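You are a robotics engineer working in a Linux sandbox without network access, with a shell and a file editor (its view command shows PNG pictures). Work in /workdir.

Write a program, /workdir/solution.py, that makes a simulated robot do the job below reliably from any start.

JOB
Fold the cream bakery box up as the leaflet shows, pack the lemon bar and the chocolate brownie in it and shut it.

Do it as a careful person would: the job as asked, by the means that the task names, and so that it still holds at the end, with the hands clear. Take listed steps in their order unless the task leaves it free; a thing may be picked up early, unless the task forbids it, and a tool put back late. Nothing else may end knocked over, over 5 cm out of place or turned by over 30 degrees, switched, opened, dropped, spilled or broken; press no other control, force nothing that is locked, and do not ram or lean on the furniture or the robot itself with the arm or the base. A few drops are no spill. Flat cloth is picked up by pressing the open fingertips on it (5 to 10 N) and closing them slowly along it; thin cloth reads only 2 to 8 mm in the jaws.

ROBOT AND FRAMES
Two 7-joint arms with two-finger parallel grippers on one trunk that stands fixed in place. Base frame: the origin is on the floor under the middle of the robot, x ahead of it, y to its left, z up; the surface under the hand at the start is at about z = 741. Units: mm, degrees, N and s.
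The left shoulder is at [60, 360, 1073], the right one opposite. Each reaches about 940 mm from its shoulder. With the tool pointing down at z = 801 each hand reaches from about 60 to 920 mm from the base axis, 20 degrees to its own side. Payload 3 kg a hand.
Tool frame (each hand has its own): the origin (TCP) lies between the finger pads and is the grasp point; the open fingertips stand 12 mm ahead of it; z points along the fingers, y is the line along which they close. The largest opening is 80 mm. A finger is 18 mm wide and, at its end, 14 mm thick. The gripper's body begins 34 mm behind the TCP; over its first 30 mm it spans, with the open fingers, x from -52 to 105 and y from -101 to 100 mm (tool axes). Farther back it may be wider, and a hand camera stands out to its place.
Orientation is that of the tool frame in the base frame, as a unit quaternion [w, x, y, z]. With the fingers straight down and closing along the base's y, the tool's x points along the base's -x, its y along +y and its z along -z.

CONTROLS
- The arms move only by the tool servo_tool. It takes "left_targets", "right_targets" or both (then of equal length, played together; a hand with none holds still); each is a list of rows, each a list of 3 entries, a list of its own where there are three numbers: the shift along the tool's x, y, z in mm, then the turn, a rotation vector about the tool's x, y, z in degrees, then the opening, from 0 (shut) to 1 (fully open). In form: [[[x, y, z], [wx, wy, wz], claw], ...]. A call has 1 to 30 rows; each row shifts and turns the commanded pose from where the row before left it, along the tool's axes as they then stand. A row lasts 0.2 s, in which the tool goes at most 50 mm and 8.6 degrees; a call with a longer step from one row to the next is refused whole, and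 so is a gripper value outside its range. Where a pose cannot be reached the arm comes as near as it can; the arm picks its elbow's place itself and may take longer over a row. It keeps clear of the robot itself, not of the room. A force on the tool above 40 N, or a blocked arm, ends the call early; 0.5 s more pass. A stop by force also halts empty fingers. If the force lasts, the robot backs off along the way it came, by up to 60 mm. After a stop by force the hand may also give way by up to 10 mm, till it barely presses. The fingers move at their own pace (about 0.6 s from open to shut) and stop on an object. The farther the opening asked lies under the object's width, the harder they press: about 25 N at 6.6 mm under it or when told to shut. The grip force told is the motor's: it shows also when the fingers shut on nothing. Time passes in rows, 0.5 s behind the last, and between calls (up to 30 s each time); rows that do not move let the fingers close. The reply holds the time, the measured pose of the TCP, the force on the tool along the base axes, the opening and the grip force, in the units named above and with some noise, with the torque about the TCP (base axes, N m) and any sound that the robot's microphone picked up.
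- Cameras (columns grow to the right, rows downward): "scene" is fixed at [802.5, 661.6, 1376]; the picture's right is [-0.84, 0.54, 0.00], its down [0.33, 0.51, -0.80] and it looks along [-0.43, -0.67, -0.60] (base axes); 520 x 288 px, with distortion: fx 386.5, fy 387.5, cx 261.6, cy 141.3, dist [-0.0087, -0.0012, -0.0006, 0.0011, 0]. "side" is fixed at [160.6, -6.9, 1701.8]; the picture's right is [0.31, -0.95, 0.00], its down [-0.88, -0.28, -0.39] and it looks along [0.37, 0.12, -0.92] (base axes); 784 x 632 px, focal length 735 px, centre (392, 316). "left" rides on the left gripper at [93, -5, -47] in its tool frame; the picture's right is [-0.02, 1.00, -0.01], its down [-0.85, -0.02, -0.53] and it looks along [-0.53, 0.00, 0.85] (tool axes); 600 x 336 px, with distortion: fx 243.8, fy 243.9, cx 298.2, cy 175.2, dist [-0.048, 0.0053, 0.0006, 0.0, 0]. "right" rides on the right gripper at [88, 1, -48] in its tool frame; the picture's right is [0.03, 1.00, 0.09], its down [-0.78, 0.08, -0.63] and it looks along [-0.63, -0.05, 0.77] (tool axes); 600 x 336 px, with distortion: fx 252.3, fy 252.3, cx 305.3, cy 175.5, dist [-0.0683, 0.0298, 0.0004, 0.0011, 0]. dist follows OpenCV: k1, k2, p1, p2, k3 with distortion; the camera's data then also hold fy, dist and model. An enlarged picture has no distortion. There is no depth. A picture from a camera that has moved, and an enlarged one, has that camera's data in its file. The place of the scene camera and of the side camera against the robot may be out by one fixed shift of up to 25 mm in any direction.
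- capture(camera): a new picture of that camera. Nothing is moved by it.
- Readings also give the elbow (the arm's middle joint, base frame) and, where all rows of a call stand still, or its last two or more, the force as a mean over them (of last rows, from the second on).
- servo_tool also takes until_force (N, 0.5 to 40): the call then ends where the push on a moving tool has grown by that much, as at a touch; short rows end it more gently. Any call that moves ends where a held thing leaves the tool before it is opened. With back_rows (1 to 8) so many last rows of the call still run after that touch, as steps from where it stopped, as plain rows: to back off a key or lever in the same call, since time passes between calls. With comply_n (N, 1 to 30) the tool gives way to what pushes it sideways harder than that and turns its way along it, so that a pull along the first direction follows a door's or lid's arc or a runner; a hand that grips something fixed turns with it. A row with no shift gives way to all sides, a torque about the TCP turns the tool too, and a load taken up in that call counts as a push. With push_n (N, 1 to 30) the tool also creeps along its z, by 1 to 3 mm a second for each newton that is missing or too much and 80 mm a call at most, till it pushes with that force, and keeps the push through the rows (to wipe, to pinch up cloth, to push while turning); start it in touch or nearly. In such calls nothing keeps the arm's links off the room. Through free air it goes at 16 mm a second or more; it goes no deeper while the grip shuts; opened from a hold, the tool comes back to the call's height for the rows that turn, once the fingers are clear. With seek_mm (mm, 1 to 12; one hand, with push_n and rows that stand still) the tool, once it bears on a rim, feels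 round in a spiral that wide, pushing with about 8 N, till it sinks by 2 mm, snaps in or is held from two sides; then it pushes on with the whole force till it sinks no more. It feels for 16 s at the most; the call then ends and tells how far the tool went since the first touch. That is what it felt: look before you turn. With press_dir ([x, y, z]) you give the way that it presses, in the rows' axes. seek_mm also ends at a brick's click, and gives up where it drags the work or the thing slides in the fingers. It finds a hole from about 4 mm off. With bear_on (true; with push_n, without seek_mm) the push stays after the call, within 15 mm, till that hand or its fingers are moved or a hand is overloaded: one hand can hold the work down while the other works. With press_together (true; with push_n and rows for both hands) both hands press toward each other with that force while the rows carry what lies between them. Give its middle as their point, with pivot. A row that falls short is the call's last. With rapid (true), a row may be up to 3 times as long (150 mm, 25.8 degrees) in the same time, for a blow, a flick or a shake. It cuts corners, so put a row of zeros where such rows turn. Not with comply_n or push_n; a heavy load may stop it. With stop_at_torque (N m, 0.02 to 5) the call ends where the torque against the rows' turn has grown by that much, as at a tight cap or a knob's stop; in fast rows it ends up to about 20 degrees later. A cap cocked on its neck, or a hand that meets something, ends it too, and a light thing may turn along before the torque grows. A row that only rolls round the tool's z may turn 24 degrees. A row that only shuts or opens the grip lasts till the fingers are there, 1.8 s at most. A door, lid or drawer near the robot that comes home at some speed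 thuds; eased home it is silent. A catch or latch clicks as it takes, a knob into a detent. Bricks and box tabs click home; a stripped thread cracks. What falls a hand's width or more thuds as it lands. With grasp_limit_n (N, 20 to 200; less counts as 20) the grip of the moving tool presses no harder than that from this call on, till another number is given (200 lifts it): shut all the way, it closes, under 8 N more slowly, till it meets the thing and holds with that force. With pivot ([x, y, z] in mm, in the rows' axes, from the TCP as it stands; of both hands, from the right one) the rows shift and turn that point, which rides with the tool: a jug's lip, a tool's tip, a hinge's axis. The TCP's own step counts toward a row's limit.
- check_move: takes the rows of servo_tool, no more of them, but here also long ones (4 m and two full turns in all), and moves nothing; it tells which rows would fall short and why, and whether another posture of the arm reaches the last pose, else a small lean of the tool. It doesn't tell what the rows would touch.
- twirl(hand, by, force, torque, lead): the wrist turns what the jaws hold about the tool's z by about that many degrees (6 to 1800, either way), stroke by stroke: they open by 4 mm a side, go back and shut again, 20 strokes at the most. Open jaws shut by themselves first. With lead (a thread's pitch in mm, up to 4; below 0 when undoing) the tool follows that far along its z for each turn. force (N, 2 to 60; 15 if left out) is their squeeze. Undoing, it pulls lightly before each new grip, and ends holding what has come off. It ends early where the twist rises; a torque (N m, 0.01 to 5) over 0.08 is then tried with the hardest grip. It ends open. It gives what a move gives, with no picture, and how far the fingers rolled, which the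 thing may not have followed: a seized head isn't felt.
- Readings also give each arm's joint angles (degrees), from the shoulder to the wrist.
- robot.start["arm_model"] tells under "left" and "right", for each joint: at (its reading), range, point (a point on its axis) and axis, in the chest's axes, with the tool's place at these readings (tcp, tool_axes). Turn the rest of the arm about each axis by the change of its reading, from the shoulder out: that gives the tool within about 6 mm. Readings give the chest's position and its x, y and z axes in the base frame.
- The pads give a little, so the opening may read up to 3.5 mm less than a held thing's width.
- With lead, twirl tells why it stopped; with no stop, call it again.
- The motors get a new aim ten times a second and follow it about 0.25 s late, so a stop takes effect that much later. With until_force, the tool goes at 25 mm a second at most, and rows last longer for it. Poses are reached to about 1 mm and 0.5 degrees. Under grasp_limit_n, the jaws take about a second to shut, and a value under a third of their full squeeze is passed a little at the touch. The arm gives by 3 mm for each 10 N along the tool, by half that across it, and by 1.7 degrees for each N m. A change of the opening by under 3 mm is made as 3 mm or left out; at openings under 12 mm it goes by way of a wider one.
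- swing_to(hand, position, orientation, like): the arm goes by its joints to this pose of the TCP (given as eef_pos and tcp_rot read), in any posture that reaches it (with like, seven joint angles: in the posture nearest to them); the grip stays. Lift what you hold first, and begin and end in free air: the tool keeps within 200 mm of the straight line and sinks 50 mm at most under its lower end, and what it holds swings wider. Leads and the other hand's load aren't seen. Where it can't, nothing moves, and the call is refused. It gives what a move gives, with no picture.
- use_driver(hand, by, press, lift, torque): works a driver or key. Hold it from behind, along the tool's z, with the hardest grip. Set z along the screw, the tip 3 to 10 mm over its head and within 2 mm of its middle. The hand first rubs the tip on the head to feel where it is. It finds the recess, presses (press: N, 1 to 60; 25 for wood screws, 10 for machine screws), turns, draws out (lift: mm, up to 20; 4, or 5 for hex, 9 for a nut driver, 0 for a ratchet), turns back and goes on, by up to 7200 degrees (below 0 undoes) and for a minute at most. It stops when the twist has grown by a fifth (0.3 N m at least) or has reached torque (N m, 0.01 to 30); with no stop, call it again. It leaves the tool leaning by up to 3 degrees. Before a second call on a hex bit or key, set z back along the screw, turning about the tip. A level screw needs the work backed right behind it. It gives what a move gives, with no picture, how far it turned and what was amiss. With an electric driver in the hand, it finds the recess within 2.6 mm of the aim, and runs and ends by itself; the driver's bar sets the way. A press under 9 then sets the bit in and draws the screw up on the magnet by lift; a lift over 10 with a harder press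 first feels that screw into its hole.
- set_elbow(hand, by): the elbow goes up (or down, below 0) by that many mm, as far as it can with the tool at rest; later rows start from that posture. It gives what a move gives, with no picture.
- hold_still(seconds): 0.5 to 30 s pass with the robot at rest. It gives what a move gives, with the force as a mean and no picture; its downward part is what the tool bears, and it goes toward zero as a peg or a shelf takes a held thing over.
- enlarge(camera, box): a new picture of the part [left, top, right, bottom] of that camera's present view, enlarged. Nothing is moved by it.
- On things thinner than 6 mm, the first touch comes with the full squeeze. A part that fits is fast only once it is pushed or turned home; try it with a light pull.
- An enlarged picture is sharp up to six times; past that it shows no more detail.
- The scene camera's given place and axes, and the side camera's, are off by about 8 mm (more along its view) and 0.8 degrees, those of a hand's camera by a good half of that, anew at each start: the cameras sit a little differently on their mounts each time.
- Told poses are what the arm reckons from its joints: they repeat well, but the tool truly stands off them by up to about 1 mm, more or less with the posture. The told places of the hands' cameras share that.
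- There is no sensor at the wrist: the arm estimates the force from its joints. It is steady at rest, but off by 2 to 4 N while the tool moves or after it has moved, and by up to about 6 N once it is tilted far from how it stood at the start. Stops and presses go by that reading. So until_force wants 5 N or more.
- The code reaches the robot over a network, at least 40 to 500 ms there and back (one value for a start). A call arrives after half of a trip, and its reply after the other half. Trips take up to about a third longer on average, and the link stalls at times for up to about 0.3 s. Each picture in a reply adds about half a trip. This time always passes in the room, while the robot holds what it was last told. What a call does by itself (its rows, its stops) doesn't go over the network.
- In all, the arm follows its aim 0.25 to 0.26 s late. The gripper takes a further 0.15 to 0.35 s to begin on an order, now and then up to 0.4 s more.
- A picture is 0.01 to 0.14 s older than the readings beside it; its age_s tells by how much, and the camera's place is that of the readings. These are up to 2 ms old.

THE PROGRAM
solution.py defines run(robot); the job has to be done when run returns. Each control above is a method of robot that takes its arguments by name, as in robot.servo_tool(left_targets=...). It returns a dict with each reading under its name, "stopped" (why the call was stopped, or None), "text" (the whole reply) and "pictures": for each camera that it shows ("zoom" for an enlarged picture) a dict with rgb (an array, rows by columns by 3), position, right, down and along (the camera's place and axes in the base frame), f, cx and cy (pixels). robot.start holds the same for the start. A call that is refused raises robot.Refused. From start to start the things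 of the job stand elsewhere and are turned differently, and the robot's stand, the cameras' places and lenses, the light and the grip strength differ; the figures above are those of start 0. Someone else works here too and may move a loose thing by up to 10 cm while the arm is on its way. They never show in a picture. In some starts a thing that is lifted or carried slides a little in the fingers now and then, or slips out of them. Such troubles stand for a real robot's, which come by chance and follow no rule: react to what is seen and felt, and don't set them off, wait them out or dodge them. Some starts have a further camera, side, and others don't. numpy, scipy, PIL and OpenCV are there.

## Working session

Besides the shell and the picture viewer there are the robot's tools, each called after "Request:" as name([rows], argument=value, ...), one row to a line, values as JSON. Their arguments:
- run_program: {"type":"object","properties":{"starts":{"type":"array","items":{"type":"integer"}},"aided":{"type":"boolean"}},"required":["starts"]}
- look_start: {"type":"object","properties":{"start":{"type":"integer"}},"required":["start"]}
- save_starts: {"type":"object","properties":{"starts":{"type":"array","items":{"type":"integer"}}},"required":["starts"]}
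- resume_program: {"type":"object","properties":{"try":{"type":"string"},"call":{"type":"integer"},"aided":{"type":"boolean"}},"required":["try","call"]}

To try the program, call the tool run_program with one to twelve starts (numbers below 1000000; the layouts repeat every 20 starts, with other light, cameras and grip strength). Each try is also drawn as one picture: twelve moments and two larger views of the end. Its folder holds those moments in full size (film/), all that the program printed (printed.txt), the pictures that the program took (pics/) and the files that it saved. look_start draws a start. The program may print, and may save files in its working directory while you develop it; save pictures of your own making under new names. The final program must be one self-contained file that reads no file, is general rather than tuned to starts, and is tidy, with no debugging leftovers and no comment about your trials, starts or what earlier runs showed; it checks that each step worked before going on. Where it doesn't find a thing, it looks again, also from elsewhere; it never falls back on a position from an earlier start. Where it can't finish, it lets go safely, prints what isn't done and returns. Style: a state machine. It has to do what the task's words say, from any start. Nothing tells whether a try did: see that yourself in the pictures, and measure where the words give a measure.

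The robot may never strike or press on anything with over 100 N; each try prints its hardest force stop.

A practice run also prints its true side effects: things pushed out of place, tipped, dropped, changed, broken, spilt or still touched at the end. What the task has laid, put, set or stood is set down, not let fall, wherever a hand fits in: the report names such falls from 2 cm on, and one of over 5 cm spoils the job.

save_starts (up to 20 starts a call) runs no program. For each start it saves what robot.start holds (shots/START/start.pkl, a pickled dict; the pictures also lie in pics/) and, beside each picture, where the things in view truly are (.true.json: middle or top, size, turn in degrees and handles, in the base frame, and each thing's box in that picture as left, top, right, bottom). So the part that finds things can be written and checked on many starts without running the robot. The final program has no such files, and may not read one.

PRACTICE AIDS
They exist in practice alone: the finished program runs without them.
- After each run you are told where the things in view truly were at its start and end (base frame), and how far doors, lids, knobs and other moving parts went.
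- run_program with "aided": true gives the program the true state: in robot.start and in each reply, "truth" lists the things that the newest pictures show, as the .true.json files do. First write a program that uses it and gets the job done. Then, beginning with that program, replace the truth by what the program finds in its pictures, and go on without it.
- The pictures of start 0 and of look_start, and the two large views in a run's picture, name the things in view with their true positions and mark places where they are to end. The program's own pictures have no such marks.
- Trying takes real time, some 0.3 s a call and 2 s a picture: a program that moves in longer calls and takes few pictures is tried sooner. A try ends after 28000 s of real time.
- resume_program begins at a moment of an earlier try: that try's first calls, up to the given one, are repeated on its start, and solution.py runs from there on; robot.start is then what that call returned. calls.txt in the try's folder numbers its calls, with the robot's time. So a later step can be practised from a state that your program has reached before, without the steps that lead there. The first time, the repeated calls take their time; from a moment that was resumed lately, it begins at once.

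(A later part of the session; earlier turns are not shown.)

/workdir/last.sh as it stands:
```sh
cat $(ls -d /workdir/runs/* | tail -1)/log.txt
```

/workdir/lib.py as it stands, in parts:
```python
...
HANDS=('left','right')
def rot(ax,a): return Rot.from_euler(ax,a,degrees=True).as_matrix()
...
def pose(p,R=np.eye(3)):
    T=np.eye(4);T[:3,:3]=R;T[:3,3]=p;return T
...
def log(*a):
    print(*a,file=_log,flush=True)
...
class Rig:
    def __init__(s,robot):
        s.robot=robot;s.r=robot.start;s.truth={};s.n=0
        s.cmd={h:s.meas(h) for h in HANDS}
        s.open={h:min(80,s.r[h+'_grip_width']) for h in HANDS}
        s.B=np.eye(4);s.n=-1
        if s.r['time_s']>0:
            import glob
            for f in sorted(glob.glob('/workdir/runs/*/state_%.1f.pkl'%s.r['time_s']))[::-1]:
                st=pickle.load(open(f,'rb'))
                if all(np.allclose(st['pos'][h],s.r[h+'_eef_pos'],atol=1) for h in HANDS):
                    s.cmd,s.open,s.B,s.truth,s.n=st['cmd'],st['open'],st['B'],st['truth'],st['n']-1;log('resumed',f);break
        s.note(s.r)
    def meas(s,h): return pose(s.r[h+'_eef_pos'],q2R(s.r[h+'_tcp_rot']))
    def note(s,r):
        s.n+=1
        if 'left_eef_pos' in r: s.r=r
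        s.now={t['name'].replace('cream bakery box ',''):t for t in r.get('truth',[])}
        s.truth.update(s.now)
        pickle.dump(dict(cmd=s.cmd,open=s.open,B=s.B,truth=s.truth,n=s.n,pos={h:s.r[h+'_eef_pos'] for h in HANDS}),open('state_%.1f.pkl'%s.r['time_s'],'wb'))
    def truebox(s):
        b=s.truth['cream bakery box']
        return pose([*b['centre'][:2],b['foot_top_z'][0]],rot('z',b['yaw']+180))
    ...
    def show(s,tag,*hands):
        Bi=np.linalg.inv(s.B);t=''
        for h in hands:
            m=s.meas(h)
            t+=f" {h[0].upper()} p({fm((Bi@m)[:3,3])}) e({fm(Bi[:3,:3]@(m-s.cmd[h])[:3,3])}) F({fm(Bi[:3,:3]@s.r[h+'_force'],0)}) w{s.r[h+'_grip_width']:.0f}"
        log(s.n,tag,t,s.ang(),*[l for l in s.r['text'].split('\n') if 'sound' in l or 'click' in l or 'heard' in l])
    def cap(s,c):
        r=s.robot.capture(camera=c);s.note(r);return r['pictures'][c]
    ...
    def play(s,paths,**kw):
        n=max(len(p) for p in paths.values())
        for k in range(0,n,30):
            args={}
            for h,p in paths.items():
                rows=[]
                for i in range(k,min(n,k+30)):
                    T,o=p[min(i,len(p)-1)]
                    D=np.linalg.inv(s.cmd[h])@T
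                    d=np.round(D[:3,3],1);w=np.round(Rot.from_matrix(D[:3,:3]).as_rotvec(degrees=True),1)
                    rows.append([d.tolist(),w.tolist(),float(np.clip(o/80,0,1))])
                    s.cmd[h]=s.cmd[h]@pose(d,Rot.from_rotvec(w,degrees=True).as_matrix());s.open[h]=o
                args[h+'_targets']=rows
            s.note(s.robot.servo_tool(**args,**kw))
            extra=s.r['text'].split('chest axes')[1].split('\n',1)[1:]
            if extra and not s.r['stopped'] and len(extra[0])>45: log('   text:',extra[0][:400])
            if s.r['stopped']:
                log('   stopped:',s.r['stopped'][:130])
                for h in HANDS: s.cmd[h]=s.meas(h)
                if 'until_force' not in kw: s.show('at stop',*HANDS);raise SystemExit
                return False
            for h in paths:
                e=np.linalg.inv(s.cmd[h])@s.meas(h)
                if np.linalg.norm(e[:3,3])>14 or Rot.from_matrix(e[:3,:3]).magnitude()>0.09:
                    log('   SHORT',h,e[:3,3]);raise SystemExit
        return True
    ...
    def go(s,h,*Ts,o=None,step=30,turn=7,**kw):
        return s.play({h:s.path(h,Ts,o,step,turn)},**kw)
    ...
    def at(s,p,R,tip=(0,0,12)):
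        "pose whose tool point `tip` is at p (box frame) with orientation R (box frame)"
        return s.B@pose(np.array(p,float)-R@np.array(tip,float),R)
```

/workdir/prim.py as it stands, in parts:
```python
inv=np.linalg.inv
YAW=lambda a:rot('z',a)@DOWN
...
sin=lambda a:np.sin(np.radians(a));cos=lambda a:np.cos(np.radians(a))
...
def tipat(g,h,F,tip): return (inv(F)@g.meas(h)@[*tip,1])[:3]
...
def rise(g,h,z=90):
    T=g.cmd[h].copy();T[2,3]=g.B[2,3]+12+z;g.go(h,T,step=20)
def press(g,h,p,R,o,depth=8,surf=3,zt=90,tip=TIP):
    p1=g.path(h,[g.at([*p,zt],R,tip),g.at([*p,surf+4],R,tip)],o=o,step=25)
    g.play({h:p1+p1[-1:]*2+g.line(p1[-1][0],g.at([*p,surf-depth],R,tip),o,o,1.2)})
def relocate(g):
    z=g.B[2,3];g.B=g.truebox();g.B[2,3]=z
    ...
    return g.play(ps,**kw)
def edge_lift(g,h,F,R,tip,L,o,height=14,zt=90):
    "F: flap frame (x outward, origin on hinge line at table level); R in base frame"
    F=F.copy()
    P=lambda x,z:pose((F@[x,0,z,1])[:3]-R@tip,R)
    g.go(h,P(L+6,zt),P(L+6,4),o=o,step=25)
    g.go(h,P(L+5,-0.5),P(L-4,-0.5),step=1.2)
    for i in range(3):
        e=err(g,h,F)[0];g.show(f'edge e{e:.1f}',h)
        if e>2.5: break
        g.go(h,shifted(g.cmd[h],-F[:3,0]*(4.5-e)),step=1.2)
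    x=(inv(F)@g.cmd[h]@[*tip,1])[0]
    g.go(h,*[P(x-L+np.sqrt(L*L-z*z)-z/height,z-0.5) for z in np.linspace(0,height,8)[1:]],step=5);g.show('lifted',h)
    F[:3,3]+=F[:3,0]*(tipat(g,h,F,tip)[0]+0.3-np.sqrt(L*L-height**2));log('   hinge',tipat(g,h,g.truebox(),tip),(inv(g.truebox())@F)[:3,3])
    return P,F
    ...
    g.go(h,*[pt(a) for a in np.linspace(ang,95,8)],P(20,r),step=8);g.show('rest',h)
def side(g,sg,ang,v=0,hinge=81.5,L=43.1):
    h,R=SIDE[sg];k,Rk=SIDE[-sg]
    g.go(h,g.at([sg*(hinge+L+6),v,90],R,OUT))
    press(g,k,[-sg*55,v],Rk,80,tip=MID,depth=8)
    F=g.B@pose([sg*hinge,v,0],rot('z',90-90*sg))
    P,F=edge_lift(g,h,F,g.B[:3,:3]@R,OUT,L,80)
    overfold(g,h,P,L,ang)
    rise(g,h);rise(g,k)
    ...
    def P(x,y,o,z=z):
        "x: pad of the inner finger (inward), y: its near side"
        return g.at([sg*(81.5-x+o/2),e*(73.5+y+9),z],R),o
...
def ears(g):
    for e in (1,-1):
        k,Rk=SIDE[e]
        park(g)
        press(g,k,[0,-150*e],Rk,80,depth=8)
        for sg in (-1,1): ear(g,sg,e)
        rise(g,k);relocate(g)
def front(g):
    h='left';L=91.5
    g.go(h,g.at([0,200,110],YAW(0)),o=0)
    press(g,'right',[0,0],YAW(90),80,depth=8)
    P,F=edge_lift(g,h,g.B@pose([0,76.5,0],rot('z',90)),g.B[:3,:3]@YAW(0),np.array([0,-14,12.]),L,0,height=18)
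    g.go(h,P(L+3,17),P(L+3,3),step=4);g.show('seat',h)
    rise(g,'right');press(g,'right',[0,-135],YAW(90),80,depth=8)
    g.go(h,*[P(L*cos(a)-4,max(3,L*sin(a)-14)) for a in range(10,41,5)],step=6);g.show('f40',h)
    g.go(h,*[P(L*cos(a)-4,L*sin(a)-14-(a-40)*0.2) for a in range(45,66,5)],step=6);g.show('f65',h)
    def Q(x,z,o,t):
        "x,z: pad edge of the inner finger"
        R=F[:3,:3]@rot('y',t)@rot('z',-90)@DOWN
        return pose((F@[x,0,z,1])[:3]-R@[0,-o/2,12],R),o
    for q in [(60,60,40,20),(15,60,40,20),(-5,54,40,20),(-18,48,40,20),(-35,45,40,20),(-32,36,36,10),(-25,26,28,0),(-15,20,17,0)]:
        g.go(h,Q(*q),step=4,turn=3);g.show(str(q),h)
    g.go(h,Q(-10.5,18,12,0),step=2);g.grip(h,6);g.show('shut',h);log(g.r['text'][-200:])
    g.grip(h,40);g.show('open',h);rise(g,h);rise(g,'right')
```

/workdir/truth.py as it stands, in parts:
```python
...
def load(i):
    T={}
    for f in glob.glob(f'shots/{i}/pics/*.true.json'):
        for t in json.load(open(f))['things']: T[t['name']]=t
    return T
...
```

Request:
run_program(starts=[10], aided=true)

```text
start 10: the program ran to its end; ended at 213 s after 78 calls; force stops 0; side effects: bake box lid is still touched; picture: runs/021_start10/film.png
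truly, at the start (base frame, mm): cream bakery box middle [472.0, -193.0, 736.0], turned -174.0 degrees; lemon bar middle [460.0, 151.0, 758.0], turned 55.0 degrees; cream bakery box inside top [472.0, -195.0, 738.0], turned -174.0 degrees; chocolate brownie middle [536.0, 123.0, 758.0], turned -91.0 degrees; serving board middle [506.0, 153.0, 740.0], turned -116.0 degrees; cream bakery box back wall middle [481.0, -291.0, 736.0], turned to -0.0 degrees (shut 90.0, open 0.0); cream bakery box left back ear middle [584.0, -281.0, 736.0], turned to 0.0 degrees (shut 90.0, open 0.0); cream bakery box left side middle [574.0, -183.0, 736.0], turned to 0.0 degrees (shut 90.0, open 0.0); cream bakery box right back ear middle [379.0, -301.0, 736.0], turned to 0.0 degrees (shut 90.0, open 0.0); cream bakery box right side middle [369.0, -203.0, 736.0], turned to 0.0 degrees (shut 90.0, open 0.0); cream bakery box lid middle [490.0, -384.0, 736.0], turned to 0.0 degrees (shut 90.0, open 0.0); cream bakery box left lid wing middle [583.0, -378.0, 736.0], turned to 0.0 degrees (shut 90.0, open 0.0); cream bakery box front wall middle [462.0, -96.0, 736.0], turned to -0.0 degrees (shut 90.0, open 0.0); cream bakery box right lid wing middle [398.0, -396.0, 736.0], turned to 0.0 degrees (shut 90.0, open 0.0); cream bakery box wall top middle [460.0, -71.0, 736.0], turned to -0.0 degrees (shut 90.0, open 0.0); cream bakery box left front ear middle [565.0, -84.0, 736.0], turned to -0.0 degrees (shut 90.0, open 0.0)
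truly, at the end (base frame, mm): cream bakery box middle [475.0, -199.0, 737.0], turned -174.0 degrees; lemon bar middle [460.0, 151.0, 758.0], turned 55.0 degrees; cream bakery box inside top [475.0, -201.0, 738.0], turned -174.0 degrees; chocolate brownie middle [536.0, 123.0, 758.0], turned -91.0 degrees; cream bakery box back wall middle [485.0, -297.0, 736.0], turned to 0.0 degrees (shut 90.0, open 0.0); cream bakery box front wall middle [465.0, -101.0, 737.0], turned to -0.2 degrees (shut 90.0, open 0.0); cream bakery box lid middle [495.0, -389.0, 736.0], turned to 0.0 degrees (shut 90.0, open 0.0); cream bakery box right front ear middle [405.0, -131.0, 766.0], turned to 85.0 degrees (shut 90.0, open 0.0); cream bakery box wall top middle [462.0, -77.0, 738.0], turned to 16.8 degrees (shut 90.0, open 0.0); cream bakery box left front ear middle [529.0, -118.0, 765.0], turned to 87.0 degrees (shut 90.0, open 0.0); cream bakery box inner wall middle [460.0, -54.0, 745.0], turned to 2.7 degrees (shut 90.0, open 0.0); cream bakery box right back ear middle [418.0, -281.0, 765.0], turned to 86.3 degrees (shut 90.0, open 0.0); cream bakery box left back ear middle [547.0, -266.0, 764.0], turned to 87.5 degrees (shut 90.0, open 0.0); cream bakery box right lid wing middle [403.0, -402.0, 737.0], turned to 0.1 degrees (shut 90.0, open 0.0); cream bakery box left lid wing middle [588.0, -382.0, 737.0], turned to 0.1 degrees (shut 90.0, open 0.0); cream bakery box right side middle [387.0, -209.0, 757.0], turned to 71.2 degrees (shut 90.0, open 0.0)
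truly, parts that move: cream bakery box back wall turns from 90 (shut) to 0 (open) degrees: -0 at the start, -0.3 to 0.7 on the way, 0 at the end; cream bakery box left back ear turns from 90 (shut) to 0 (open) degrees: 0 at the start, -4.4 to 162.7 on the way, 87.5 at the end; cream bakery box left side turns from 90 (shut) to 0 (open) degrees: 0 at the start, 0 to 137.1 on the way, 72.3 at the end; cream bakery box right back ear turns from 90 (shut) to 0 (open) degrees: 0 at the start, -3 to 164.6 on the way, 86.3 at the end; cream bakery box right side turns from 90 (shut) to 0 (open) degrees: 0 at the start, 0 to 136.3 on the way, 71.2 at the end; cream bakery box lid turns from 90 (shut) to 0 (open) degrees: 0 at the start, -0.1 to 0.1 on the way, 0 at the end; cream bakery box left lid wing turns from 90 (shut) to 0 (open) degrees: 0 at the start, 0 to 0.1 on the way, 0.1 at the end; cream bakery box front wall turns from 90 (shut) to 0 (open) degrees: -0 at the start, -0.2 to 5.5 on the way, -0.2 at the end
```

```bash
cd /workdir && ./last.sh
```

```text
8 edge e3.2  L p(-177.8,0.4,12.6) e(-3.2,0.4,1.1) F(-8,1,2) w79  box(472,-193,736,6,t0)
9 lifted  L p(-175.0,0.9,24.2) e(-3.6,0.9,-1.3) F(-7,1,-3) w79 Ls=1 Rs=8 box(474,-193,738,5,t1)
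   hinge [-123.1   -1.2   11.7] [-82.6  -1.2   0. ]
10 60  L p(-158.3,-0.8,42.5) e(-6.5,-0.7,2.5) F(-15,3,6) w78 Ls=1 Rs=42 box(479,-193,736,6,t0)
11 over158  L p(-111.3,-1.0,31.1) e(-0.9,-1.0,6.2) F(-4,3,11) w80 Ls=1 Rs=136 Rfe=-3 Rbe=-3 box(479,-193,736,6,t0)
12 rest  L p(-155.2,0.4,38.7) e(-0.6,0.4,-0.0) F(-1,0,0) w80 Ls=1 Rs=71 Rfe=-1 Rbe=-1 box(478,-193,736,6,t0)
18 edge e3.2  R p(177.8,-0.8,12.6) e(3.2,-0.8,1.1) F(8,-1,-1) w79 Ls=2 Rs=71 Rfe=-1 Rbe=-1 box(476,-195,736,6,t0)
19 lifted  R p(174.5,-0.5,26.0) e(3.2,-0.6,0.5) F(9,-0,-4) w79 Ls=9 Rs=71 Rfe=-1 Rbe=-1 B=1 box(475,-195,740,6,t2)
   hinge [121.8   1.2  13.4] [81.4  1.9  0. ]
20 60  R p(156.9,-0.6,45.9) e(5.5,-0.6,5.9) F(13,-3,6) w78 Ls=50 Rs=71 Rfe=-1 Rbe=-1 box(472,-196,736,6,t0)
21 over158  R p(112.3,0.4,31.5) e(2.3,0.4,6.6) F(3,-1,12) w80 Ls=137 Rs=71 Lfe=-4 Rfe=-1 Lbe=-4 Rbe=-1 box(472,-196,736,6,t0)
22 rest  R p(153.7,-0.4,38.9) e(-0.5,-0.4,0.2) F(-1,-0,-2) w80 Ls=72 Rs=71 Lfe=-1 Rfe=-1 Lbe=-1 Rbe=-1 box(472,-196,736,6,t0)
30 ear45  L p(-97.5,117.4,24.0) e(-0.2,0.6,-0.0) F(-1,1,0) w70 Rs=87 Rfe=50 Lbe=-1 Rbe=-1 box(473,-196,737,6,t0)
31 ear120  L p(-90.7,67.5,25.0) e(-1.2,-0.0,1.0) F(0,1,-0) w70 Rs=73 Rfe=119 Lbe=-1 Rbe=-1 box(473,-196,737,6,t0)
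33 pinch  L p(-76.4,44.9,24.3) e(-0.9,0.4,0.3) F(-1,1,0) w15 Rs=87 Rfe=163 Lbe=-1 Rbe=-1 box(473,-196,737,6,t0)
34 ear rest  L p(-84.9,97.3,102.5) e(-0.4,-0.2,0.5) F(-1,0,-1) w60 Rs=71 Rfe=85 Lbe=-1 Rbe=-1 box(473,-196,737,6,t0)
36 ear45  L p(96.8,116.6,23.8) e(-0.5,-0.2,-0.2) F(-1,1,-0) w70 Ls=87 Lfe=51 Lbe=-1 Rbe=-1 box(473,-196,737,6,t0)
37 ear120  L p(88.5,68.1,23.9) e(-1.0,0.6,-0.1) F(-2,2,0) w70 Ls=76 Lfe=118 Lbe=-1 Rbe=-1 box(473,-196,737,6,t0)
39 pinch  L p(75.5,45.0,24.4) e(0.0,0.5,0.4) F(1,2,1) w15 Ls=90 Lfe=162 Lbe=-1 Rbe=-1 box(473,-196,737,6,t0)
40 ear rest  L p(83.6,97.7,102.5) e(-0.9,0.2,0.5) F(-2,0,-1) w60 Ls=72 Lfe=87 Lbe=-1 Rbe=-1 box(473,-196,737,6,t0)
46 ear45  R p(-101.8,-112.9,24.5) e(-0.3,-0.3,0.5) F(-2,-1,1) w70 Ls=72 Rs=89 Lfe=87 Rfe=85 Lbe=-1 Rbe=50 box(473,-196,737,6,t0)
47 ear120  R p(-89.5,-67.6,24.4) e(0.1,-0.1,0.4) F(-0,-2,0) w70 Ls=72 Rs=76 Lfe=87 Rfe=85 Lbe=-1 Rbe=121 box(473,-196,737,6,t0)
49 pinch  R p(-75.9,-44.2,24.2) e(-0.4,0.3,0.2) F(-1,-0,-1) w14 Ls=72 Rs=88 Lfe=87 Rfe=85 Lbe=-1 Rbe=165 box(474,-196,737,6,t0)
50 ear rest  R p(-85.0,-97.1,102.6) e(-0.5,0.3,0.6) F(0,0,-2) w60 Ls=72 Rs=71 Lfe=87 Rfe=85 Lbe=-1 Rbe=86 box(474,-197,737,6,t0)
52 ear45  R p(100.9,-113.1,24.2) e(-0.6,-0.5,0.2) F(0,-1,-1) w70 Ls=89 Rs=71 Lfe=87 Rfe=85 Lbe=52 Rbe=86 box(474,-197,737,6,t0)
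53 ear120  R p(89.4,-67.1,24.0) e(-0.1,0.4,0.0) F(-0,-1,-1) w70 Ls=78 Rs=71 Lfe=87 Rfe=85 Lbe=119 Rbe=86 box(474,-197,737,6,t0)
55 pinch  R p(76.0,-45.1,24.6) e(0.5,-0.6,0.6) F(3,-3,-1) w15 Ls=90 Rs=71 Lfe=87 Rfe=85 Lbe=163 Rbe=86 box(473,-197,737,6,t0)
56 ear rest  R p(84.5,-97.4,101.6) e(-0.0,0.1,-0.4) F(-0,1,-1) w60 Ls=72 Rs=71 Lfe=87 Rfe=85 Lbe=88 Rbe=86 box(473,-197,737,6,t0)
62 end  Lfe=87 Rfe=85 Lbe=88 Rbe=86 box(473,-197,737,6,t0)
66 edge e2.2  L p(-0.4,180.1,12.7) e(-0.4,2.2,1.2) F(-2,8,4) w0 Ls=72 Rs=71 Lfe=87 Rfe=85 Lbe=88 Rbe=86 box(473,-197,736,6,t0)
67 edge e4.1  L p(-0.4,179.7,12.8) e(-0.5,4.1,1.3) F(-2,12,5) w0 Ls=72 Rs=71 Lfe=87 Rfe=85 Lbe=88 Rbe=86 box(473,-197,736,6,t0)
68 lifted  L p(0.3,176.4,28.8) e(0.3,3.6,-0.7) F(-0,10,1) w0 Ls=72 Rs=71 Lfe=87 Rfe=85 Lbe=88 Rbe=86 F=5 T=5 I=5 box(474,-198,736,6,t0)
   hinge [ -0.6 163.6  16.7] [-0.9 74.2  0. ]
69 seat  L p(-0.2,182.0,15.3) e(-0.2,0.4,0.3) F(-2,0,0) w0 Ls=72 Rs=71 Lfe=87 Rfe=85 Lbe=88 Rbe=86 T=1 I=1 box(474,-198,736,6,t0)
72 f40  L p(0.7,155.2,57.7) e(0.8,1.9,0.9) F(-1,4,2) w0 Lfe=87 Rfe=85 Lbe=88 Rbe=86 F=6 T=36 I=17 box(475,-199,737,6,t0)
73 f65  L p(-0.4,121.5,75.6) e(-0.4,-0.2,-0.3) F(-1,2,-1) w0 Lfe=87 Rfe=85 Lbe=88 Rbe=86 T=17 I=3 box(475,-199,737,6,t0)
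74 (60, 60, 40, 20)  L p(-0.7,156.4,64.5) e(-0.6,0.4,0.1) F(-1,-0,1) w40 Lfe=87 Rfe=85 Lbe=88 Rbe=86 T=17 I=3 box(475,-199,737,6,t0)
75 (15, 60, 40, 20)  L p(-0.8,111.0,64.6) e(-0.8,-0.0,0.2) F(-1,1,-0) w40 Lfe=87 Rfe=85 Lbe=88 Rbe=86 T=17 I=3 box(475,-199,737,6,t0)
76 (-5, 54, 40, 20)  L p(-0.8,91.6,58.9) e(-0.8,0.6,0.4) F(-1,1,0) w40 Rs=71 Lfe=87 Rfe=85 Lbe=88 Rbe=86 T=17 I=3 box(475,-199,737,6,t0)
77 (-18, 48, 40, 20)  L p(-0.5,77.6,52.5) e(-0.4,-0.5,0.1) F(-2,1,1) w40 Rs=71 Lfe=87 Rfe=85 Lbe=88 Rbe=86 T=17 I=3 box(475,-199,737,6,t0)
   SHORT left [ 0.4 13.7 -7.7]
```

```bash
cd /workdir
python3 - <<'E'
s=open('/workdir/prim.py').read()
a=s.index("    x=(inv(F)@g.cmd[h]");b=s.index('def side(')
s=s[:a]+'''    F[:3,3]+=F[:3,0]*(tipat(g,h,F,tip)[0]+0.8-L)
    g.go(h,*[P(L*cos(a)-4.5-creep*min(1,a/30),L*sin(a)-0.5) for a in np.linspace(0,top,21 if L<50 else 31)[1:]],step=5);g.show('lifted',h)
    F[:3,3]-=F[:3,0]*creep;log('   hinge',(inv(g.truebox())@F)[:3,3])
    return P,F
def overfold(g,h,P,L,ang):
    r=0.62*L
    pt=lambda a:P(r*cos(a)+1.5*sin(a),1.5+r*sin(a)-1.5*cos(a))
    g.go(h,P(L*cos(75),0.75*L),*[pt(a) for a in np.linspace(95,ang,8)],step=3);g.show(f'over{ang}',h)
    g.go(h,*[pt(a) for a in np.linspace(ang,95,8)],P(20,r),step=8);g.show('rest',h)
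'''+s[b:]
s=s.replace("L,o,height=14,zt=90)","L,o,top=60,creep=2,zt=90)")
a=s.index("    P,F=edge_lift(g,h,g.B@pose([0,76.5,0]");b=s.index("    def Q(")
s=s[:a]+'''    P,F=edge_lift(g,h,g.B@pose([0,76.5,0],rot('z',90)),g.B[:3,:3]@YAW(0),np.array([0,-14,12.]),L,0,top=55,creep=0.5)
'''+s[b:]
a=s.index("    for q in [(60");b=s.index("    g.go(h,Q(-10.5")
s=s[:a]+'''    for q in [(45,72,0,15),(25,68,0,28)]:
        g.go(h,Q(*q),step=4,turn=3);g.show(str(q),h)
    rise(g,'right',65);press(g,'right',[0,-135],YAW(90),80,depth=8,zt=65)
    for q in [(25,68,40,28),(5,68,40,28),(-12,62,40,25),(-25,54,40,25),(-33,46,40,22),(-32,36,36,10),(-25,26,28,0),(-15,20,17,0)]:
        g.go(h,Q(*q),step=3,turn=3);g.show(str(q),h)
'''+s[b:]
s=s.replace("press(g,'right',[0,0],YAW(90)","press(g,'right',[0,-35],YAW(90)")
open('/workdir/prim.py','w').write(s)
E
cat > e7.py <<'E'
def run(robot):
    g=Rig(robot)
    g.cap('side');relocate(g)
    front(g)
    g.cap('left');g.cap('right');g.cap('scene');g.show('end')
E
cat lib.py prim.py e7.py > solution.py
```

```text
(no output)
```

Request:
resume_program(try="021_start10", call=62, aided=true)

```text
start 10: the program ran to its end; ended at 172 s after 2 calls; force stops 1, the hardest at 109 N; side effects: none; picture: runs/022_start10/film.png
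truly, at the start (base frame, mm): cream bakery box middle [472.0, -193.0, 736.0], turned -174.0 degrees; lemon bar middle [460.0, 151.0, 758.0], turned 55.0 degrees; cream bakery box inside top [472.0, -195.0, 738.0], turned -174.0 degrees; chocolate brownie middle [536.0, 123.0, 758.0], turned -91.0 degrees; serving board middle [506.0, 153.0, 740.0], turned -116.0 degrees; cream bakery box back wall middle [481.0, -291.0, 736.0], turned to -0.0 degrees (shut 90.0, open 0.0); cream bakery box left back ear middle [584.0, -281.0, 736.0], turned to 0.0 degrees (shut 90.0, open 0.0); cream bakery box left side middle [574.0, -183.0, 736.0], turned to 0.0 degrees (shut 90.0, open 0.0); cream bakery box right back ear middle [379.0, -301.0, 736.0], turned to 0.0 degrees (shut 90.0, open 0.0); cream bakery box right side middle [369.0, -203.0, 736.0], turned to 0.0 degrees (shut 90.0, open 0.0); cream bakery box lid middle [490.0, -384.0, 736.0], turned to 0.0 degrees (shut 90.0, open 0.0); cream bakery box left lid wing middle [583.0, -378.0, 736.0], turned to 0.0 degrees (shut 90.0, open 0.0); cream bakery box front wall middle [462.0, -96.0, 736.0], turned to -0.0 degrees (shut 90.0, open 0.0); cream bakery box right lid wing middle [398.0, -396.0, 736.0], turned to 0.0 degrees (shut 90.0, open 0.0); cream bakery box wall top middle [460.0, -71.0, 736.0], turned to -0.0 degrees (shut 90.0, open 0.0); cream bakery box left front ear middle [565.0, -84.0, 736.0], turned to -0.0 degrees (shut 90.0, open 0.0)
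truly, at the end (base frame, mm): cream bakery box middle [473.0, -197.0, 737.0], turned -174.0 degrees; lemon bar middle [460.0, 151.0, 758.0], turned 55.0 degrees; cream bakery box inside top [473.0, -198.0, 738.0], turned -174.0 degrees; chocolate brownie middle [536.0, 123.0, 758.0], turned -91.0 degrees; cream bakery box inner wall middle [458.0, -50.0, 736.0], turned to 0.1 degrees (shut 90.0, open 0.0); cream bakery box wall top middle [460.0, -74.0, 737.0], turned to -0.1 degrees (shut 90.0, open 0.0); cream bakery box front wall middle [463.0, -99.0, 737.0], turned to 0.0 degrees (shut 90.0, open 0.0); cream bakery box lid middle [493.0, -387.0, 736.0], turned to 0.0 degrees (shut 90.0, open 0.0); cream bakery box left lid wing middle [586.0, -380.0, 737.0], turned to 0.1 degrees (shut 90.0, open 0.0); cream bakery box right front ear middle [403.0, -128.0, 766.0], turned to 85.0 degrees (shut 90.0, open 0.0); cream bakery box lid flap middle [503.0, -475.0, 737.0], turned to 0.0 degrees (shut 90.0, open 0.0); cream bakery box left front ear middle [527.0, -116.0, 765.0], turned to 87.1 degrees (shut 90.0, open 0.0); serving board middle [506.0, 153.0, 740.0], turned -116.0 degrees; cream bakery box back wall middle [483.0, -294.0, 737.0], turned to 0.0 degrees (shut 90.0, open 0.0); cream bakery box left back ear middle [545.0, -264.0, 764.0], turned to 87.6 degrees (shut 90.0, open 0.0); cream bakery box right lid wing middle [401.0, -400.0, 737.0], turned to 0.1 degrees (shut 90.0, open 0.0)
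truly, parts that move: cream bakery box back wall turns from 90 (shut) to 0 (open) degrees: -0 at the start, -0.3 to 0.7 on the way, 0 at the end; cream bakery box left back ear turns from 90 (shut) to 0 (open) degrees: 0 at the start, -4.4 to 162.7 on the way, 87.6 at the end; cream bakery box left side turns from 90 (shut) to 0 (open) degrees: 0 at the start, 0 to 137.1 on the way, 72.3 at the end; cream bakery box right back ear turns from 90 (shut) to 0 (open) degrees: 0 at the start, -3 to 164.6 on the way, 86.3 at the end; cream bakery box right side turns from 90 (shut) to 0 (open) degrees: 0 at the start, 0 to 136.3 on the way, 71.2 at the end; cream bakery box lid turns from 90 (shut) to 0 (open) degrees: 0 at the start, -0.1 to 0.1 on the way, 0 at the end; cream bakery box left lid wing turns from 90 (shut) to 0 (open) degrees: 0 at the start, 0 to 0.1 on the way, 0.1 at the end; cream bakery box front wall turns from 90 (shut) to 0 (open) degrees: -0 at the start, -0 to 0.3 on the way, 0 at the end
```

```bash
cd /workdir && ./last.sh
```

```text
   stopped: stopped in row 6 (left hand): the force on the tool passed its limit at 109 N (the readings are from after the stop); the commande
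2 at stop  L p(-26.0,209.1,748.4) e(0.0,0.0,0.0) F(-1,2,-1) w0 R p(30.0,-210.0,856.6) e(0.0,0.0,0.0) F(1,-1,-1) w60 Lfe=87 Rfe=85 Lbe=88 box(473,-197,737,6,t0)
```

```bash
cd /workdir && sed -n 60,63p runs/021_start10/calls.txt; ls runs/021_start10 | grep state_1[67]; ls runs/022_start10 | grep state
python3 - <<'E'
s=open('/workdir/lib.py').read()
a=s.index("            for f in sorted(glob");b=s.index("        s.note(s.r)")
s=s[:a]+'''            for f in sorted(glob.glob('/workdir/runs/*/states.pkl'))[::-1]:
                ok=[st for st in pickle.load(open(f,'rb')) if abs(st['t']-s.r['time_s'])<3 and all(np.allclose(st['pos'][h],s.r[h+'_eef_pos'],atol=1) for h in HANDS)]
                if ok:
                    st=ok[-1];s.cmd,s.open,s.B,s.n=st['cmd'],st['open'],st['B'],st['n']-1;log('resumed',f);break
'''+s[b:]
s=s.replace("        s.note(s.r)\n    def meas","        s.note(s.r)\n        if s.B[2,3]==0:\n            if 'cream bakery box' not in s.truth: s.cap('scene')\n            s.B=s.truebox()\n    def meas")
a=s.index("        pickle.dump(dict(cmd");b=s.index("    def truebox")
s=s[:a]+'''        s.states.append(dict(cmd=dict(s.cmd),open=dict(s.open),B=s.B.copy(),t=r.get('time_s',s.r['time_s']),n=s.n,pos={h:s.r[h+'_eef_pos'] for h in HANDS}))
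        pickle.dump(s.states,open('states.pkl','wb'))
'''+s[b:]
s=s.replace("s.truth={};s.n=0","s.truth={};s.n=0;s.states=[]")
open('/workdir/lib.py','w').write(s)
E
cat lib.py prim.py e7.py > solution.py
```

```text
60 168.3 s capture
61 168.7 s capture
62 169.1 s capture
63 172.6 s servo_tool
state_163.1.pkl
state_164.8.pkl
state_166.2.pkl
state_168.0.pkl
state_17.2.pkl
state_172.6.pkl
state_178.4.pkl
state_169.1.pkl
state_171.4.pkl
```

Request:
resume_program(try="021_start10", call=62, aided=true)

```text
start 10: the program ran to its end; ended at 191 s after 6 calls; force stops 0; side effects: bake box is still touched; bake box inner is still touched; picture: runs/023_start10/film.png
truly, at the start (base frame, mm): cream bakery box middle [472.0, -193.0, 736.0], turned -174.0 degrees; lemon bar middle [460.0, 151.0, 758.0], turned 55.0 degrees; cream bakery box inside top [472.0, -195.0, 738.0], turned -174.0 degrees; chocolate brownie middle [536.0, 123.0, 758.0], turned -91.0 degrees; serving board middle [506.0, 153.0, 740.0], turned -116.0 degrees; cream bakery box back wall middle [481.0, -291.0, 736.0], turned to -0.0 degrees (shut 90.0, open 0.0); cream bakery box left back ear middle [584.0, -281.0, 736.0], turned to 0.0 degrees (shut 90.0, open 0.0); cream bakery box left side middle [574.0, -183.0, 736.0], turned to 0.0 degrees (shut 90.0, open 0.0); cream bakery box right back ear middle [379.0, -301.0, 736.0], turned to 0.0 degrees (shut 90.0, open 0.0); cream bakery box right side middle [369.0, -203.0, 736.0], turned to 0.0 degrees (shut 90.0, open 0.0); cream bakery box lid middle [490.0, -384.0, 736.0], turned to 0.0 degrees (shut 90.0, open 0.0); cream bakery box left lid wing middle [583.0, -378.0, 736.0], turned to 0.0 degrees (shut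 90.0, open 0.0); cream bakery box front wall middle [462.0, -96.0, 736.0], turned to -0.0 degrees (shut 90.0, open 0.0); cream bakery box right lid wing middle [398.0, -396.0, 736.0], turned to 0.0 degrees (shut 90.0, open 0.0); cream bakery box wall top middle [460.0, -71.0, 736.0], turned to -0.0 degrees (shut 90.0, open 0.0); cream bakery box left front ear middle [565.0, -84.0, 736.0], turned to -0.0 degrees (shut 90.0, open 0.0)
truly, at the end (base frame, mm): cream bakery box middle [474.0, -197.0, 736.0], turned -174.0 degrees; lemon bar middle [460.0, 151.0, 758.0], turned 55.0 degrees; cream bakery box inside top [474.0, -199.0, 738.0], turned -174.0 degrees; chocolate brownie middle [536.0, 123.0, 758.0], turned -91.0 degrees; cream bakery box inner wall middle [460.0, -68.0, 782.0], turned to 12.7 degrees (shut 90.0, open 0.0); cream bakery box wall top middle [462.0, -82.0, 761.0], turned to 14.1 degrees (shut 90.0, open 0.0); cream bakery box back wall middle [484.0, -295.0, 736.0], turned to 0.0 degrees (shut 90.0, open 0.0); cream bakery box left back ear middle [546.0, -264.0, 764.0], turned to 87.6 degrees (shut 90.0, open 0.0); cream bakery box right back ear middle [417.0, -278.0, 765.0], turned to 86.3 degrees (shut 90.0, open 0.0); cream bakery box front wall middle [464.0, -102.0, 748.0], turned to 31.2 degrees (shut 90.0, open 0.0); cream bakery box left side middle [562.0, -187.0, 757.0], turned to 72.3 degrees (shut 90.0, open 0.0); cream bakery box right side middle [386.0, -206.0, 757.0], turned to 71.2 degrees (shut 90.0, open 0.0); cream bakery box right front ear middle [403.0, -128.0, 766.0], turned to 85.0 degrees (shut 90.0, open 0.0); cream bakery box left front ear middle [528.0, -116.0, 765.0], turned to 87.1 degrees (shut 90.0, open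 0.0); cream bakery box lid middle [494.0, -387.0, 736.0], turned to -0.0 degrees (shut 90.0, open 0.0); cream bakery box left lid wing middle [587.0, -380.0, 737.0], turned to 0.1 degrees (shut 90.0, open 0.0)
truly, parts that move: cream bakery box back wall turns from 90 (shut) to 0 (open) degrees: -0 at the start, -0 to -0 on the way, 0 at the end; cream bakery box left back ear turns from 90 (shut) to 0 (open) degrees: 0 at the start, 0 to 87.6 on the way, 87.6 at the end; cream bakery box left side turns from 90 (shut) to 0 (open) degrees: 0 at the start, 0 to 72.3 on the way, 72.3 at the end; cream bakery box right back ear turns from 90 (shut) to 0 (open) degrees: 0 at the start, 0 to 86.3 on the way, 86.3 at the end; cream bakery box right side turns from 90 (shut) to 0 (open) degrees: 0 at the start, 0 to 71.2 on the way, 71.2 at the end; cream bakery box lid turns from 90 (shut) to 0 (open) degrees: 0 at the start, 0 to 0 on the way, -0 at the end; cream bakery box left lid wing turns from 90 (shut) to 0 (open) degrees: 0 at the start, 0 to 0.1 on the way, 0.1 at the end; cream bakery box front wall turns from 90 (shut) to 0 (open) degrees: -0 at the start, -0 to 31.2 on the way, 31.2 at the end
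```

```bash
cd /workdir && ./last.sh | sed 's/Lbe=8. Rbe=8. //'
```

```text
5 edge e2.5  L p(0.1,180.6,12.6) e(0.0,2.5,1.1) F(-2,8,4) w0 Ls=72 Rs=71 Lfe=87 Rfe=85 box(474,-197,736,6,t0)
   SHORT left [-0.1 16.1 11.4]
```

```bash
cd /workdir && sed -i "s/log('   SHORT',h,e\[:3,3\]);raise SystemExit/log('   SHORT',h,e[:3,3],s.r['text'].split('time_s')[0][:400],'|',s.r['text'].split('chest axes')[1][60:]);s.show('short',*HANDS);log(s.r['left_joint angles'],s.r['right_joint angles']);raise SystemExit/" lib.py && cat lib.py prim.py e7.py > solution.py
```

```text
(no output)
```

Request:
resume_program(try="021_start10", call=62, aided=true)

```text
start 10: the program ran to its end; ended at 192 s after 7 calls; force stops 0; side effects: bake box is still touched; bake box inner is still touched; picture: runs/024_start10/film.png
truly, at the start (base frame, mm): cream bakery box middle [472.0, -193.0, 736.0], turned -174.0 degrees; lemon bar middle [460.0, 151.0, 758.0], turned 55.0 degrees; cream bakery box inside top [472.0, -195.0, 738.0], turned -174.0 degrees; chocolate brownie middle [536.0, 123.0, 758.0], turned -91.0 degrees; serving board middle [506.0, 153.0, 740.0], turned -116.0 degrees; cream bakery box back wall middle [481.0, -291.0, 736.0], turned to -0.0 degrees (shut 90.0, open 0.0); cream bakery box left back ear middle [584.0, -281.0, 736.0], turned to 0.0 degrees (shut 90.0, open 0.0); cream bakery box left side middle [574.0, -183.0, 736.0], turned to 0.0 degrees (shut 90.0, open 0.0); cream bakery box right back ear middle [379.0, -301.0, 736.0], turned to 0.0 degrees (shut 90.0, open 0.0); cream bakery box right side middle [369.0, -203.0, 736.0], turned to 0.0 degrees (shut 90.0, open 0.0); cream bakery box lid middle [490.0, -384.0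, 736.0], turned to 0.0 degrees (shut 90.0, open 0.0); cream bakery box left lid wing middle [583.0, -378.0, 736.0], turned to 0.0 degrees (shut 90.0, open 0.0); cream bakery box front wall middle [462.0, -96.0, 736.0], turned to -0.0 degrees (shut 90.0, open 0.0); cream bakery box right lid wing middle [398.0, -396.0, 736.0], turned to 0.0 degrees (shut 90.0, open 0.0); cream bakery box wall top middle [460.0, -71.0, 736.0], turned to -0.0 degrees (shut 90.0, open 0.0); cream bakery box left front ear middle [565.0, -84.0, 736.0], turned to -0.0 degrees (shut 90.0, open 0.0)
truly, at the end (base frame, mm): cream bakery box middle [474.0, -197.0, 736.0], turned -174.0 degrees; lemon bar middle [460.0, 151.0, 758.0], turned 55.0 degrees; cream bakery box inside top [474.0, -199.0, 738.0], turned -174.0 degrees; chocolate brownie middle [536.0, 123.0, 758.0], turned -91.0 degrees; cream bakery box inner wall middle [460.0, -68.0, 782.0], turned to 12.3 degrees (shut 90.0, open 0.0); cream bakery box wall top middle [461.0, -82.0, 761.0], turned to 13.7 degrees (shut 90.0, open 0.0); cream bakery box back wall middle [484.0, -295.0, 736.0], turned to 0.0 degrees (shut 90.0, open 0.0); cream bakery box left back ear middle [546.0, -264.0, 764.0], turned to 87.6 degrees (shut 90.0, open 0.0); cream bakery box right back ear middle [417.0, -279.0, 765.0], turned to 86.3 degrees (shut 90.0, open 0.0); cream bakery box front wall middle [464.0, -103.0, 748.0], turned to 31.4 degrees (shut 90.0, open 0.0); cream bakery box left side middle [561.0, -188.0, 757.0], turned to 72.3 degrees (shut 90.0, open 0.0); cream bakery box right side middle [386.0, -207.0, 757.0], turned to 71.2 degrees (shut 90.0, open 0.0); cream bakery box right front ear middle [403.0, -129.0, 766.0], turned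 to 85.0 degrees (shut 90.0, open 0.0); cream bakery box left front ear middle [528.0, -116.0, 765.0], turned to 87.1 degrees (shut 90.0, open 0.0); cream bakery box lid middle [494.0, -387.0, 736.0], turned to -0.0 degrees (shut 90.0, open 0.0); cream bakery box left lid wing middle [587.0, -380.0, 737.0], turned to 0.1 degrees (shut 90.0, open 0.0)
truly, parts that move: cream bakery box back wall turns from 90 (shut) to 0 (open) degrees: -0 at the start, -0 to -0 on the way, 0 at the end; cream bakery box left back ear turns from 90 (shut) to 0 (open) degrees: 0 at the start, 0 to 87.6 on the way, 87.6 at the end; cream bakery box left side turns from 90 (shut) to 0 (open) degrees: 0 at the start, 0 to 72.3 on the way, 72.3 at the end; cream bakery box right back ear turns from 90 (shut) to 0 (open) degrees: 0 at the start, 0 to 86.3 on the way, 86.3 at the end; cream bakery box right side turns from 90 (shut) to 0 (open) degrees: 0 at the start, 0 to 71.2 on the way, 71.2 at the end; cream bakery box lid turns from 90 (shut) to 0 (open) degrees: 0 at the start, 0 to 0 on the way, -0 at the end; cream bakery box left lid wing turns from 90 (shut) to 0 (open) degrees: 0 at the start, 0 to 0.1 on the way, 0.1 at the end; cream bakery box front wall turns from 90 (shut) to 0 (open) degrees: -0 at the start, -0 to 31.4 on the way, 31.4 at the end
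```

```bash
cd /workdir && ./last.sh | sed 's/Lbe=8. Rbe=8. //'; python3 -c "
import cv2,glob
f=sorted(glob.glob('runs/*'))[-1]
a=cv2.imread(f+'/film.png');cv2.imwrite('v/end.png',a[622:])"
```

```text
resumed /workdir/runs/023_start10/states.pkl
6 edge e2.4  L p(0.1,180.5,12.6) e(0.0,2.4,1.1) F(-3,7,4) w0 Ls=72 Rs=71 Lfe=87 Rfe=85 box(473,-197,736,6,t0)
7 edge e4.2  L p(0.1,180.2,12.7) e(0.1,4.2,1.2) F(-2,12,5) w0 Ls=72 Rs=71 Lfe=87 Rfe=85 box(474,-197,736,6,t0)
   SHORT left [-0.4 16.3 11.4]  | , 1.0]]
8 short  L p(0.4,153.3,75.0) e(0.4,16.3,-11.4) F(-0,5,1) w0 R p(1.4,-35.2,14.9) e(1.4,-0.2,7.9) F(-3,-2,24) w80 Ls=72 Rs=71 Lfe=87 Rfe=85 F=31 T=14 I=12 box(474,-197,736,6,t0)
[39.1, 28.3, 6.1, 122.7, -5.6, 29.6, 55.6] [38.1, 26.9, -14.4, 144.1, 34.4, 11.6, -104.8]
```

View /workdir/v/end.png

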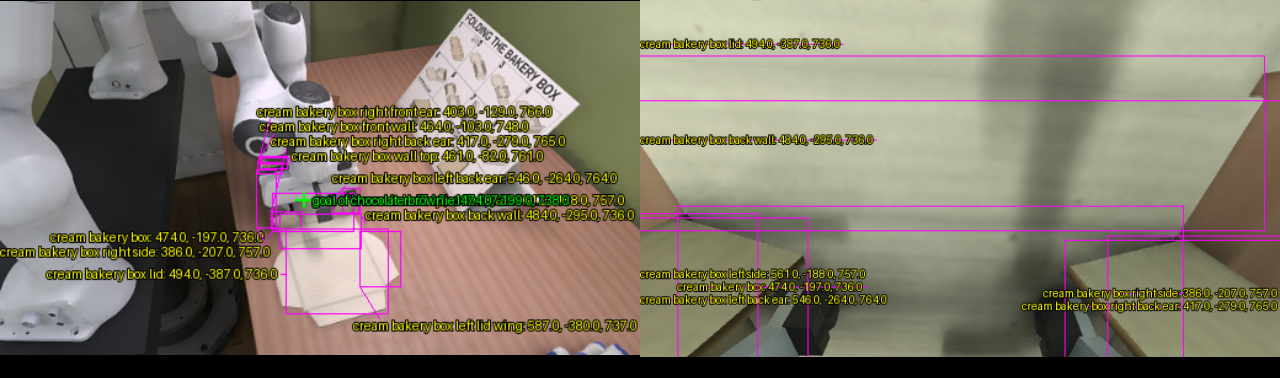

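```bash
cd /workdir && python3 -c "
import pickle,numpy as np
for i in (10,3):
  s=pickle.load(open(f'shots/{i}/start.pkl','rb'))
  for h in ('left','right'):
    m=s['arm_model'][h]
    J=m['joints'] if isinstance(m,dict) and 'joints' in m else m
    print(i,h,[(j['at'],j['range']) for j in J])
    if i==10: print([(j['point'],np.round(j['axis'],2).tolist()) for j in J],m['tcp'])
"
```

```text
Traceback (most recent call last):
  File "<string>", line 8, in <module>
    print(i,h,[(j['at'],j['range']) for j in J])
                ~^^^^^^
TypeError: string indices must be integers, not 'str'
```

```bash
cd /workdir && python3 -c "
import pickle,numpy as np
s=pickle.load(open('shots/10/start.pkl','rb'))
for h in ('left','right'):
    m=s['arm_model'][h]
    for k,v in m.items(): print(h,k,np.round(v,2).tolist() if not isinstance(v,str) else v)
"
```

```text
left at [17.28, 3.85, 3.71, 123.31, -0.34, 52.77, 21.16]
left range [[-164.0, 164.0], [-99.0, 99.0], [-164.0, 164.0], [6.0, 174.0], [-164.0, 164.0], [-33.0, 179.0], [-209.0, 119.0]]
left point [[60.0, 360.0, 0.0], [60.0, 360.0, 0.0], [80.3, 353.7, 315.3], [157.1, 324.2, 309.8], [489.2, 196.1, 143.6], [489.2, 196.1, 143.6], [571.4, 164.3, 36.7]]
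left axis [[0.0, 0.0, -1.0], [0.3, 0.95, 0.0], [-0.06, 0.02, -1.0], [0.36, 0.93, -0.0], [-0.74, 0.29, 0.6], [0.36, 0.93, 0.0], [-0.0, 0.0, 1.0]]Traceback (most recent call last):
  File "<string>", line 6, in <module>
    for k,v in m.items(): print(h,k,np.round(v,2).tolist() if not isinstance(v,str) else v)
                                    ~~~~~~~~^^^^^
    return _wrapfunc(a, 'round', decimals=decimals, out=out)
    return _wrapit(obj, method, *args, **kwds)
    result = getattr(arr, method)(*args, **kwds)
numpy._core._exceptions._UFuncOutputCastingError: Cannot cast ufunc 'multiply' output from dtype('float64') to dtype('bool') with casting rule 'same_kind'
```

```bash
cd /workdir && cat > e5.py <<'E'
import re
def probe(g,h,Ts):
    A=g.cmd[h];rows=[]
    for T in Ts:
        D=inv(A)@T;A=T
        rows.append([D[:3,3].tolist(),Rot.from_matrix(D[:3,:3]).as_rotvec(degrees=True).tolist(),1.0])
    t=g.robot.check_move(**{h+'_targets':rows})['text']
    m=re.search(r'fall short: rows? (\d+)',t)
    return (int(m.group(1))-1,t[t.find('('):][:90]) if m else (None,'')
def run(robot):
    g=Rig(robot);g.B=pose([474,-197,g.B[2,3]+60],rot('z',6))
    g.go('left',g.at([0,300,100],YAW(0)))
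    for ry,rv in ((90,-35),(90,-135),(0,-35),(-60,-35),(45,-35),(135,-35)):
        g.go('right',g.at([0,rv,0],YAW(ry)));log('right',ry,rv,g.r['right_joint angles'])
        for ly in (0,-45,-90,-135,-179):
            out=[]
            for dz in (0,30,60,90):
                Ds=np.arange(300,60,-8)
                i,t=probe(g,'left',[g.at([0,rv+D,dz],YAW(ly)) for D in Ds])
                out.append(None if i is None else int(Ds[i]))
            log('   left',ly,out,t)
E
cat lib.py prim.py e5.py > solution.py
```

```text
(no output)
```

Request:
run_program(starts=[10], aided=true)

```text
start 10: the program ran to its end; ended at 54 s after 127 calls; force stops 0; side effects: none; picture: runs/025_start10/film.png
truly, at the start (base frame, mm): cream bakery box middle [472.0, -193.0, 736.0], turned -174.0 degrees; lemon bar middle [460.0, 151.0, 758.0], turned 55.0 degrees; cream bakery box inside top [472.0, -195.0, 738.0], turned -174.0 degrees; chocolate brownie middle [536.0, 123.0, 758.0], turned -91.0 degrees; serving board middle [506.0, 153.0, 740.0], turned -116.0 degrees; cream bakery box back wall middle [481.0, -291.0, 736.0], turned to -0.0 degrees (shut 90.0, open 0.0); cream bakery box left back ear middle [584.0, -281.0, 736.0], turned to 0.0 degrees (shut 90.0, open 0.0); cream bakery box left side middle [574.0, -183.0, 736.0], turned to 0.0 degrees (shut 90.0, open 0.0); cream bakery box right back ear middle [379.0, -301.0, 736.0], turned to 0.0 degrees (shut 90.0, open 0.0); cream bakery box right side middle [369.0, -203.0, 736.0], turned to 0.0 degrees (shut 90.0, open 0.0); cream bakery box lid middle [490.0, -384.0, 736.0], turned to 0.0 degrees (shut 90.0, open 0.0); cream bakery box left lid wing middle [583.0, -378.0, 736.0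], turned to 0.0 degrees (shut 90.0, open 0.0); cream bakery box front wall middle [462.0, -96.0, 736.0], turned to -0.0 degrees (shut 90.0, open 0.0); cream bakery box right lid wing middle [398.0, -396.0, 736.0], turned to 0.0 degrees (shut 90.0, open 0.0); cream bakery box wall top middle [460.0, -71.0, 736.0], turned to -0.0 degrees (shut 90.0, open 0.0); cream bakery box left front ear middle [565.0, -84.0, 736.0], turned to -0.0 degrees (shut 90.0, open 0.0)
truly, at the end (base frame, mm): cream bakery box middle [472.0, -193.0, 736.0], turned -174.0 degrees; lemon bar middle [460.0, 151.0, 758.0], turned 55.0 degrees; cream bakery box inside top [472.0, -195.0, 738.0], turned -174.0 degrees; chocolate brownie middle [536.0, 123.0, 758.0], turned -91.0 degrees; cream bakery box back wall middle [481.0, -291.0, 736.0], turned to -0.0 degrees (shut 90.0, open 0.0); cream bakery box left side middle [574.0, -183.0, 736.0], turned to 0.0 degrees (shut 90.0, open 0.0); cream bakery box right side middle [369.0, -203.0, 736.0], turned to 0.0 degrees (shut 90.0, open 0.0); cream bakery box left back ear middle [584.0, -281.0, 736.0], turned to 0.0 degrees (shut 90.0, open 0.0); cream bakery box right back ear middle [379.0, -301.0, 736.0], turned to 0.0 degrees (shut 90.0, open 0.0); cream bakery box front wall middle [462.0, -96.0, 736.0], turned to -0.0 degrees (shut 90.0, open 0.0); cream bakery box lid middle [490.0, -384.0, 736.0], turned to 0.0 degrees (shut 90.0, open 0.0); cream bakery box wall top middle [460.0, -71.0, 736.0], turned to -0.0 degrees (shut 90.0, open 0.0); serving board middle [506.0, 153.0, 740.0], turned -116.0 degrees; cream bakery box left front ear middle [565.0, -84.0, 736.0], turned to -0.0 degrees (shut 90.0, open 0.0); cream bakery box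 right front ear middle [360.0, -104.0, 736.0], turned to -0.0 degrees (shut 90.0, open 0.0); cream bakery box left lid wing middle [583.0, -378.0, 736.0], turned to 0.0 degrees (shut 90.0, open 0.0)
truly, parts that move: cream bakery box back wall turns from 90 (shut) to 0 (open) degrees: -0 at the start, -0 to -0 on the way, -0 at the end; cream bakery box left back ear turns from 90 (shut) to 0 (open) degrees: 0 at the start, 0 to 0 on the way, 0 at the end; cream bakery box left side turns from 90 (shut) to 0 (open) degrees: 0 at the start, 0 to 0 on the way, 0 at the end; cream bakery box right back ear turns from 90 (shut) to 0 (open) degrees: 0 at the start, 0 to 0 on the way, 0 at the end; cream bakery box right side turns from 90 (shut) to 0 (open) degrees: 0 at the start, 0 to 0 on the way, 0 at the end; cream bakery box lid turns from 90 (shut) to 0 (open) degrees: 0 at the start, 0 to 0 on the way, 0 at the end; cream bakery box left lid wing turns from 90 (shut) to 0 (open) degrees: 0 at the start, 0 to 0 on the way, 0 at the end; cream bakery box front wall turns from 90 (shut) to 0 (open) degrees: -0 at the start, -0 to -0 on the way, -0 at the end
```

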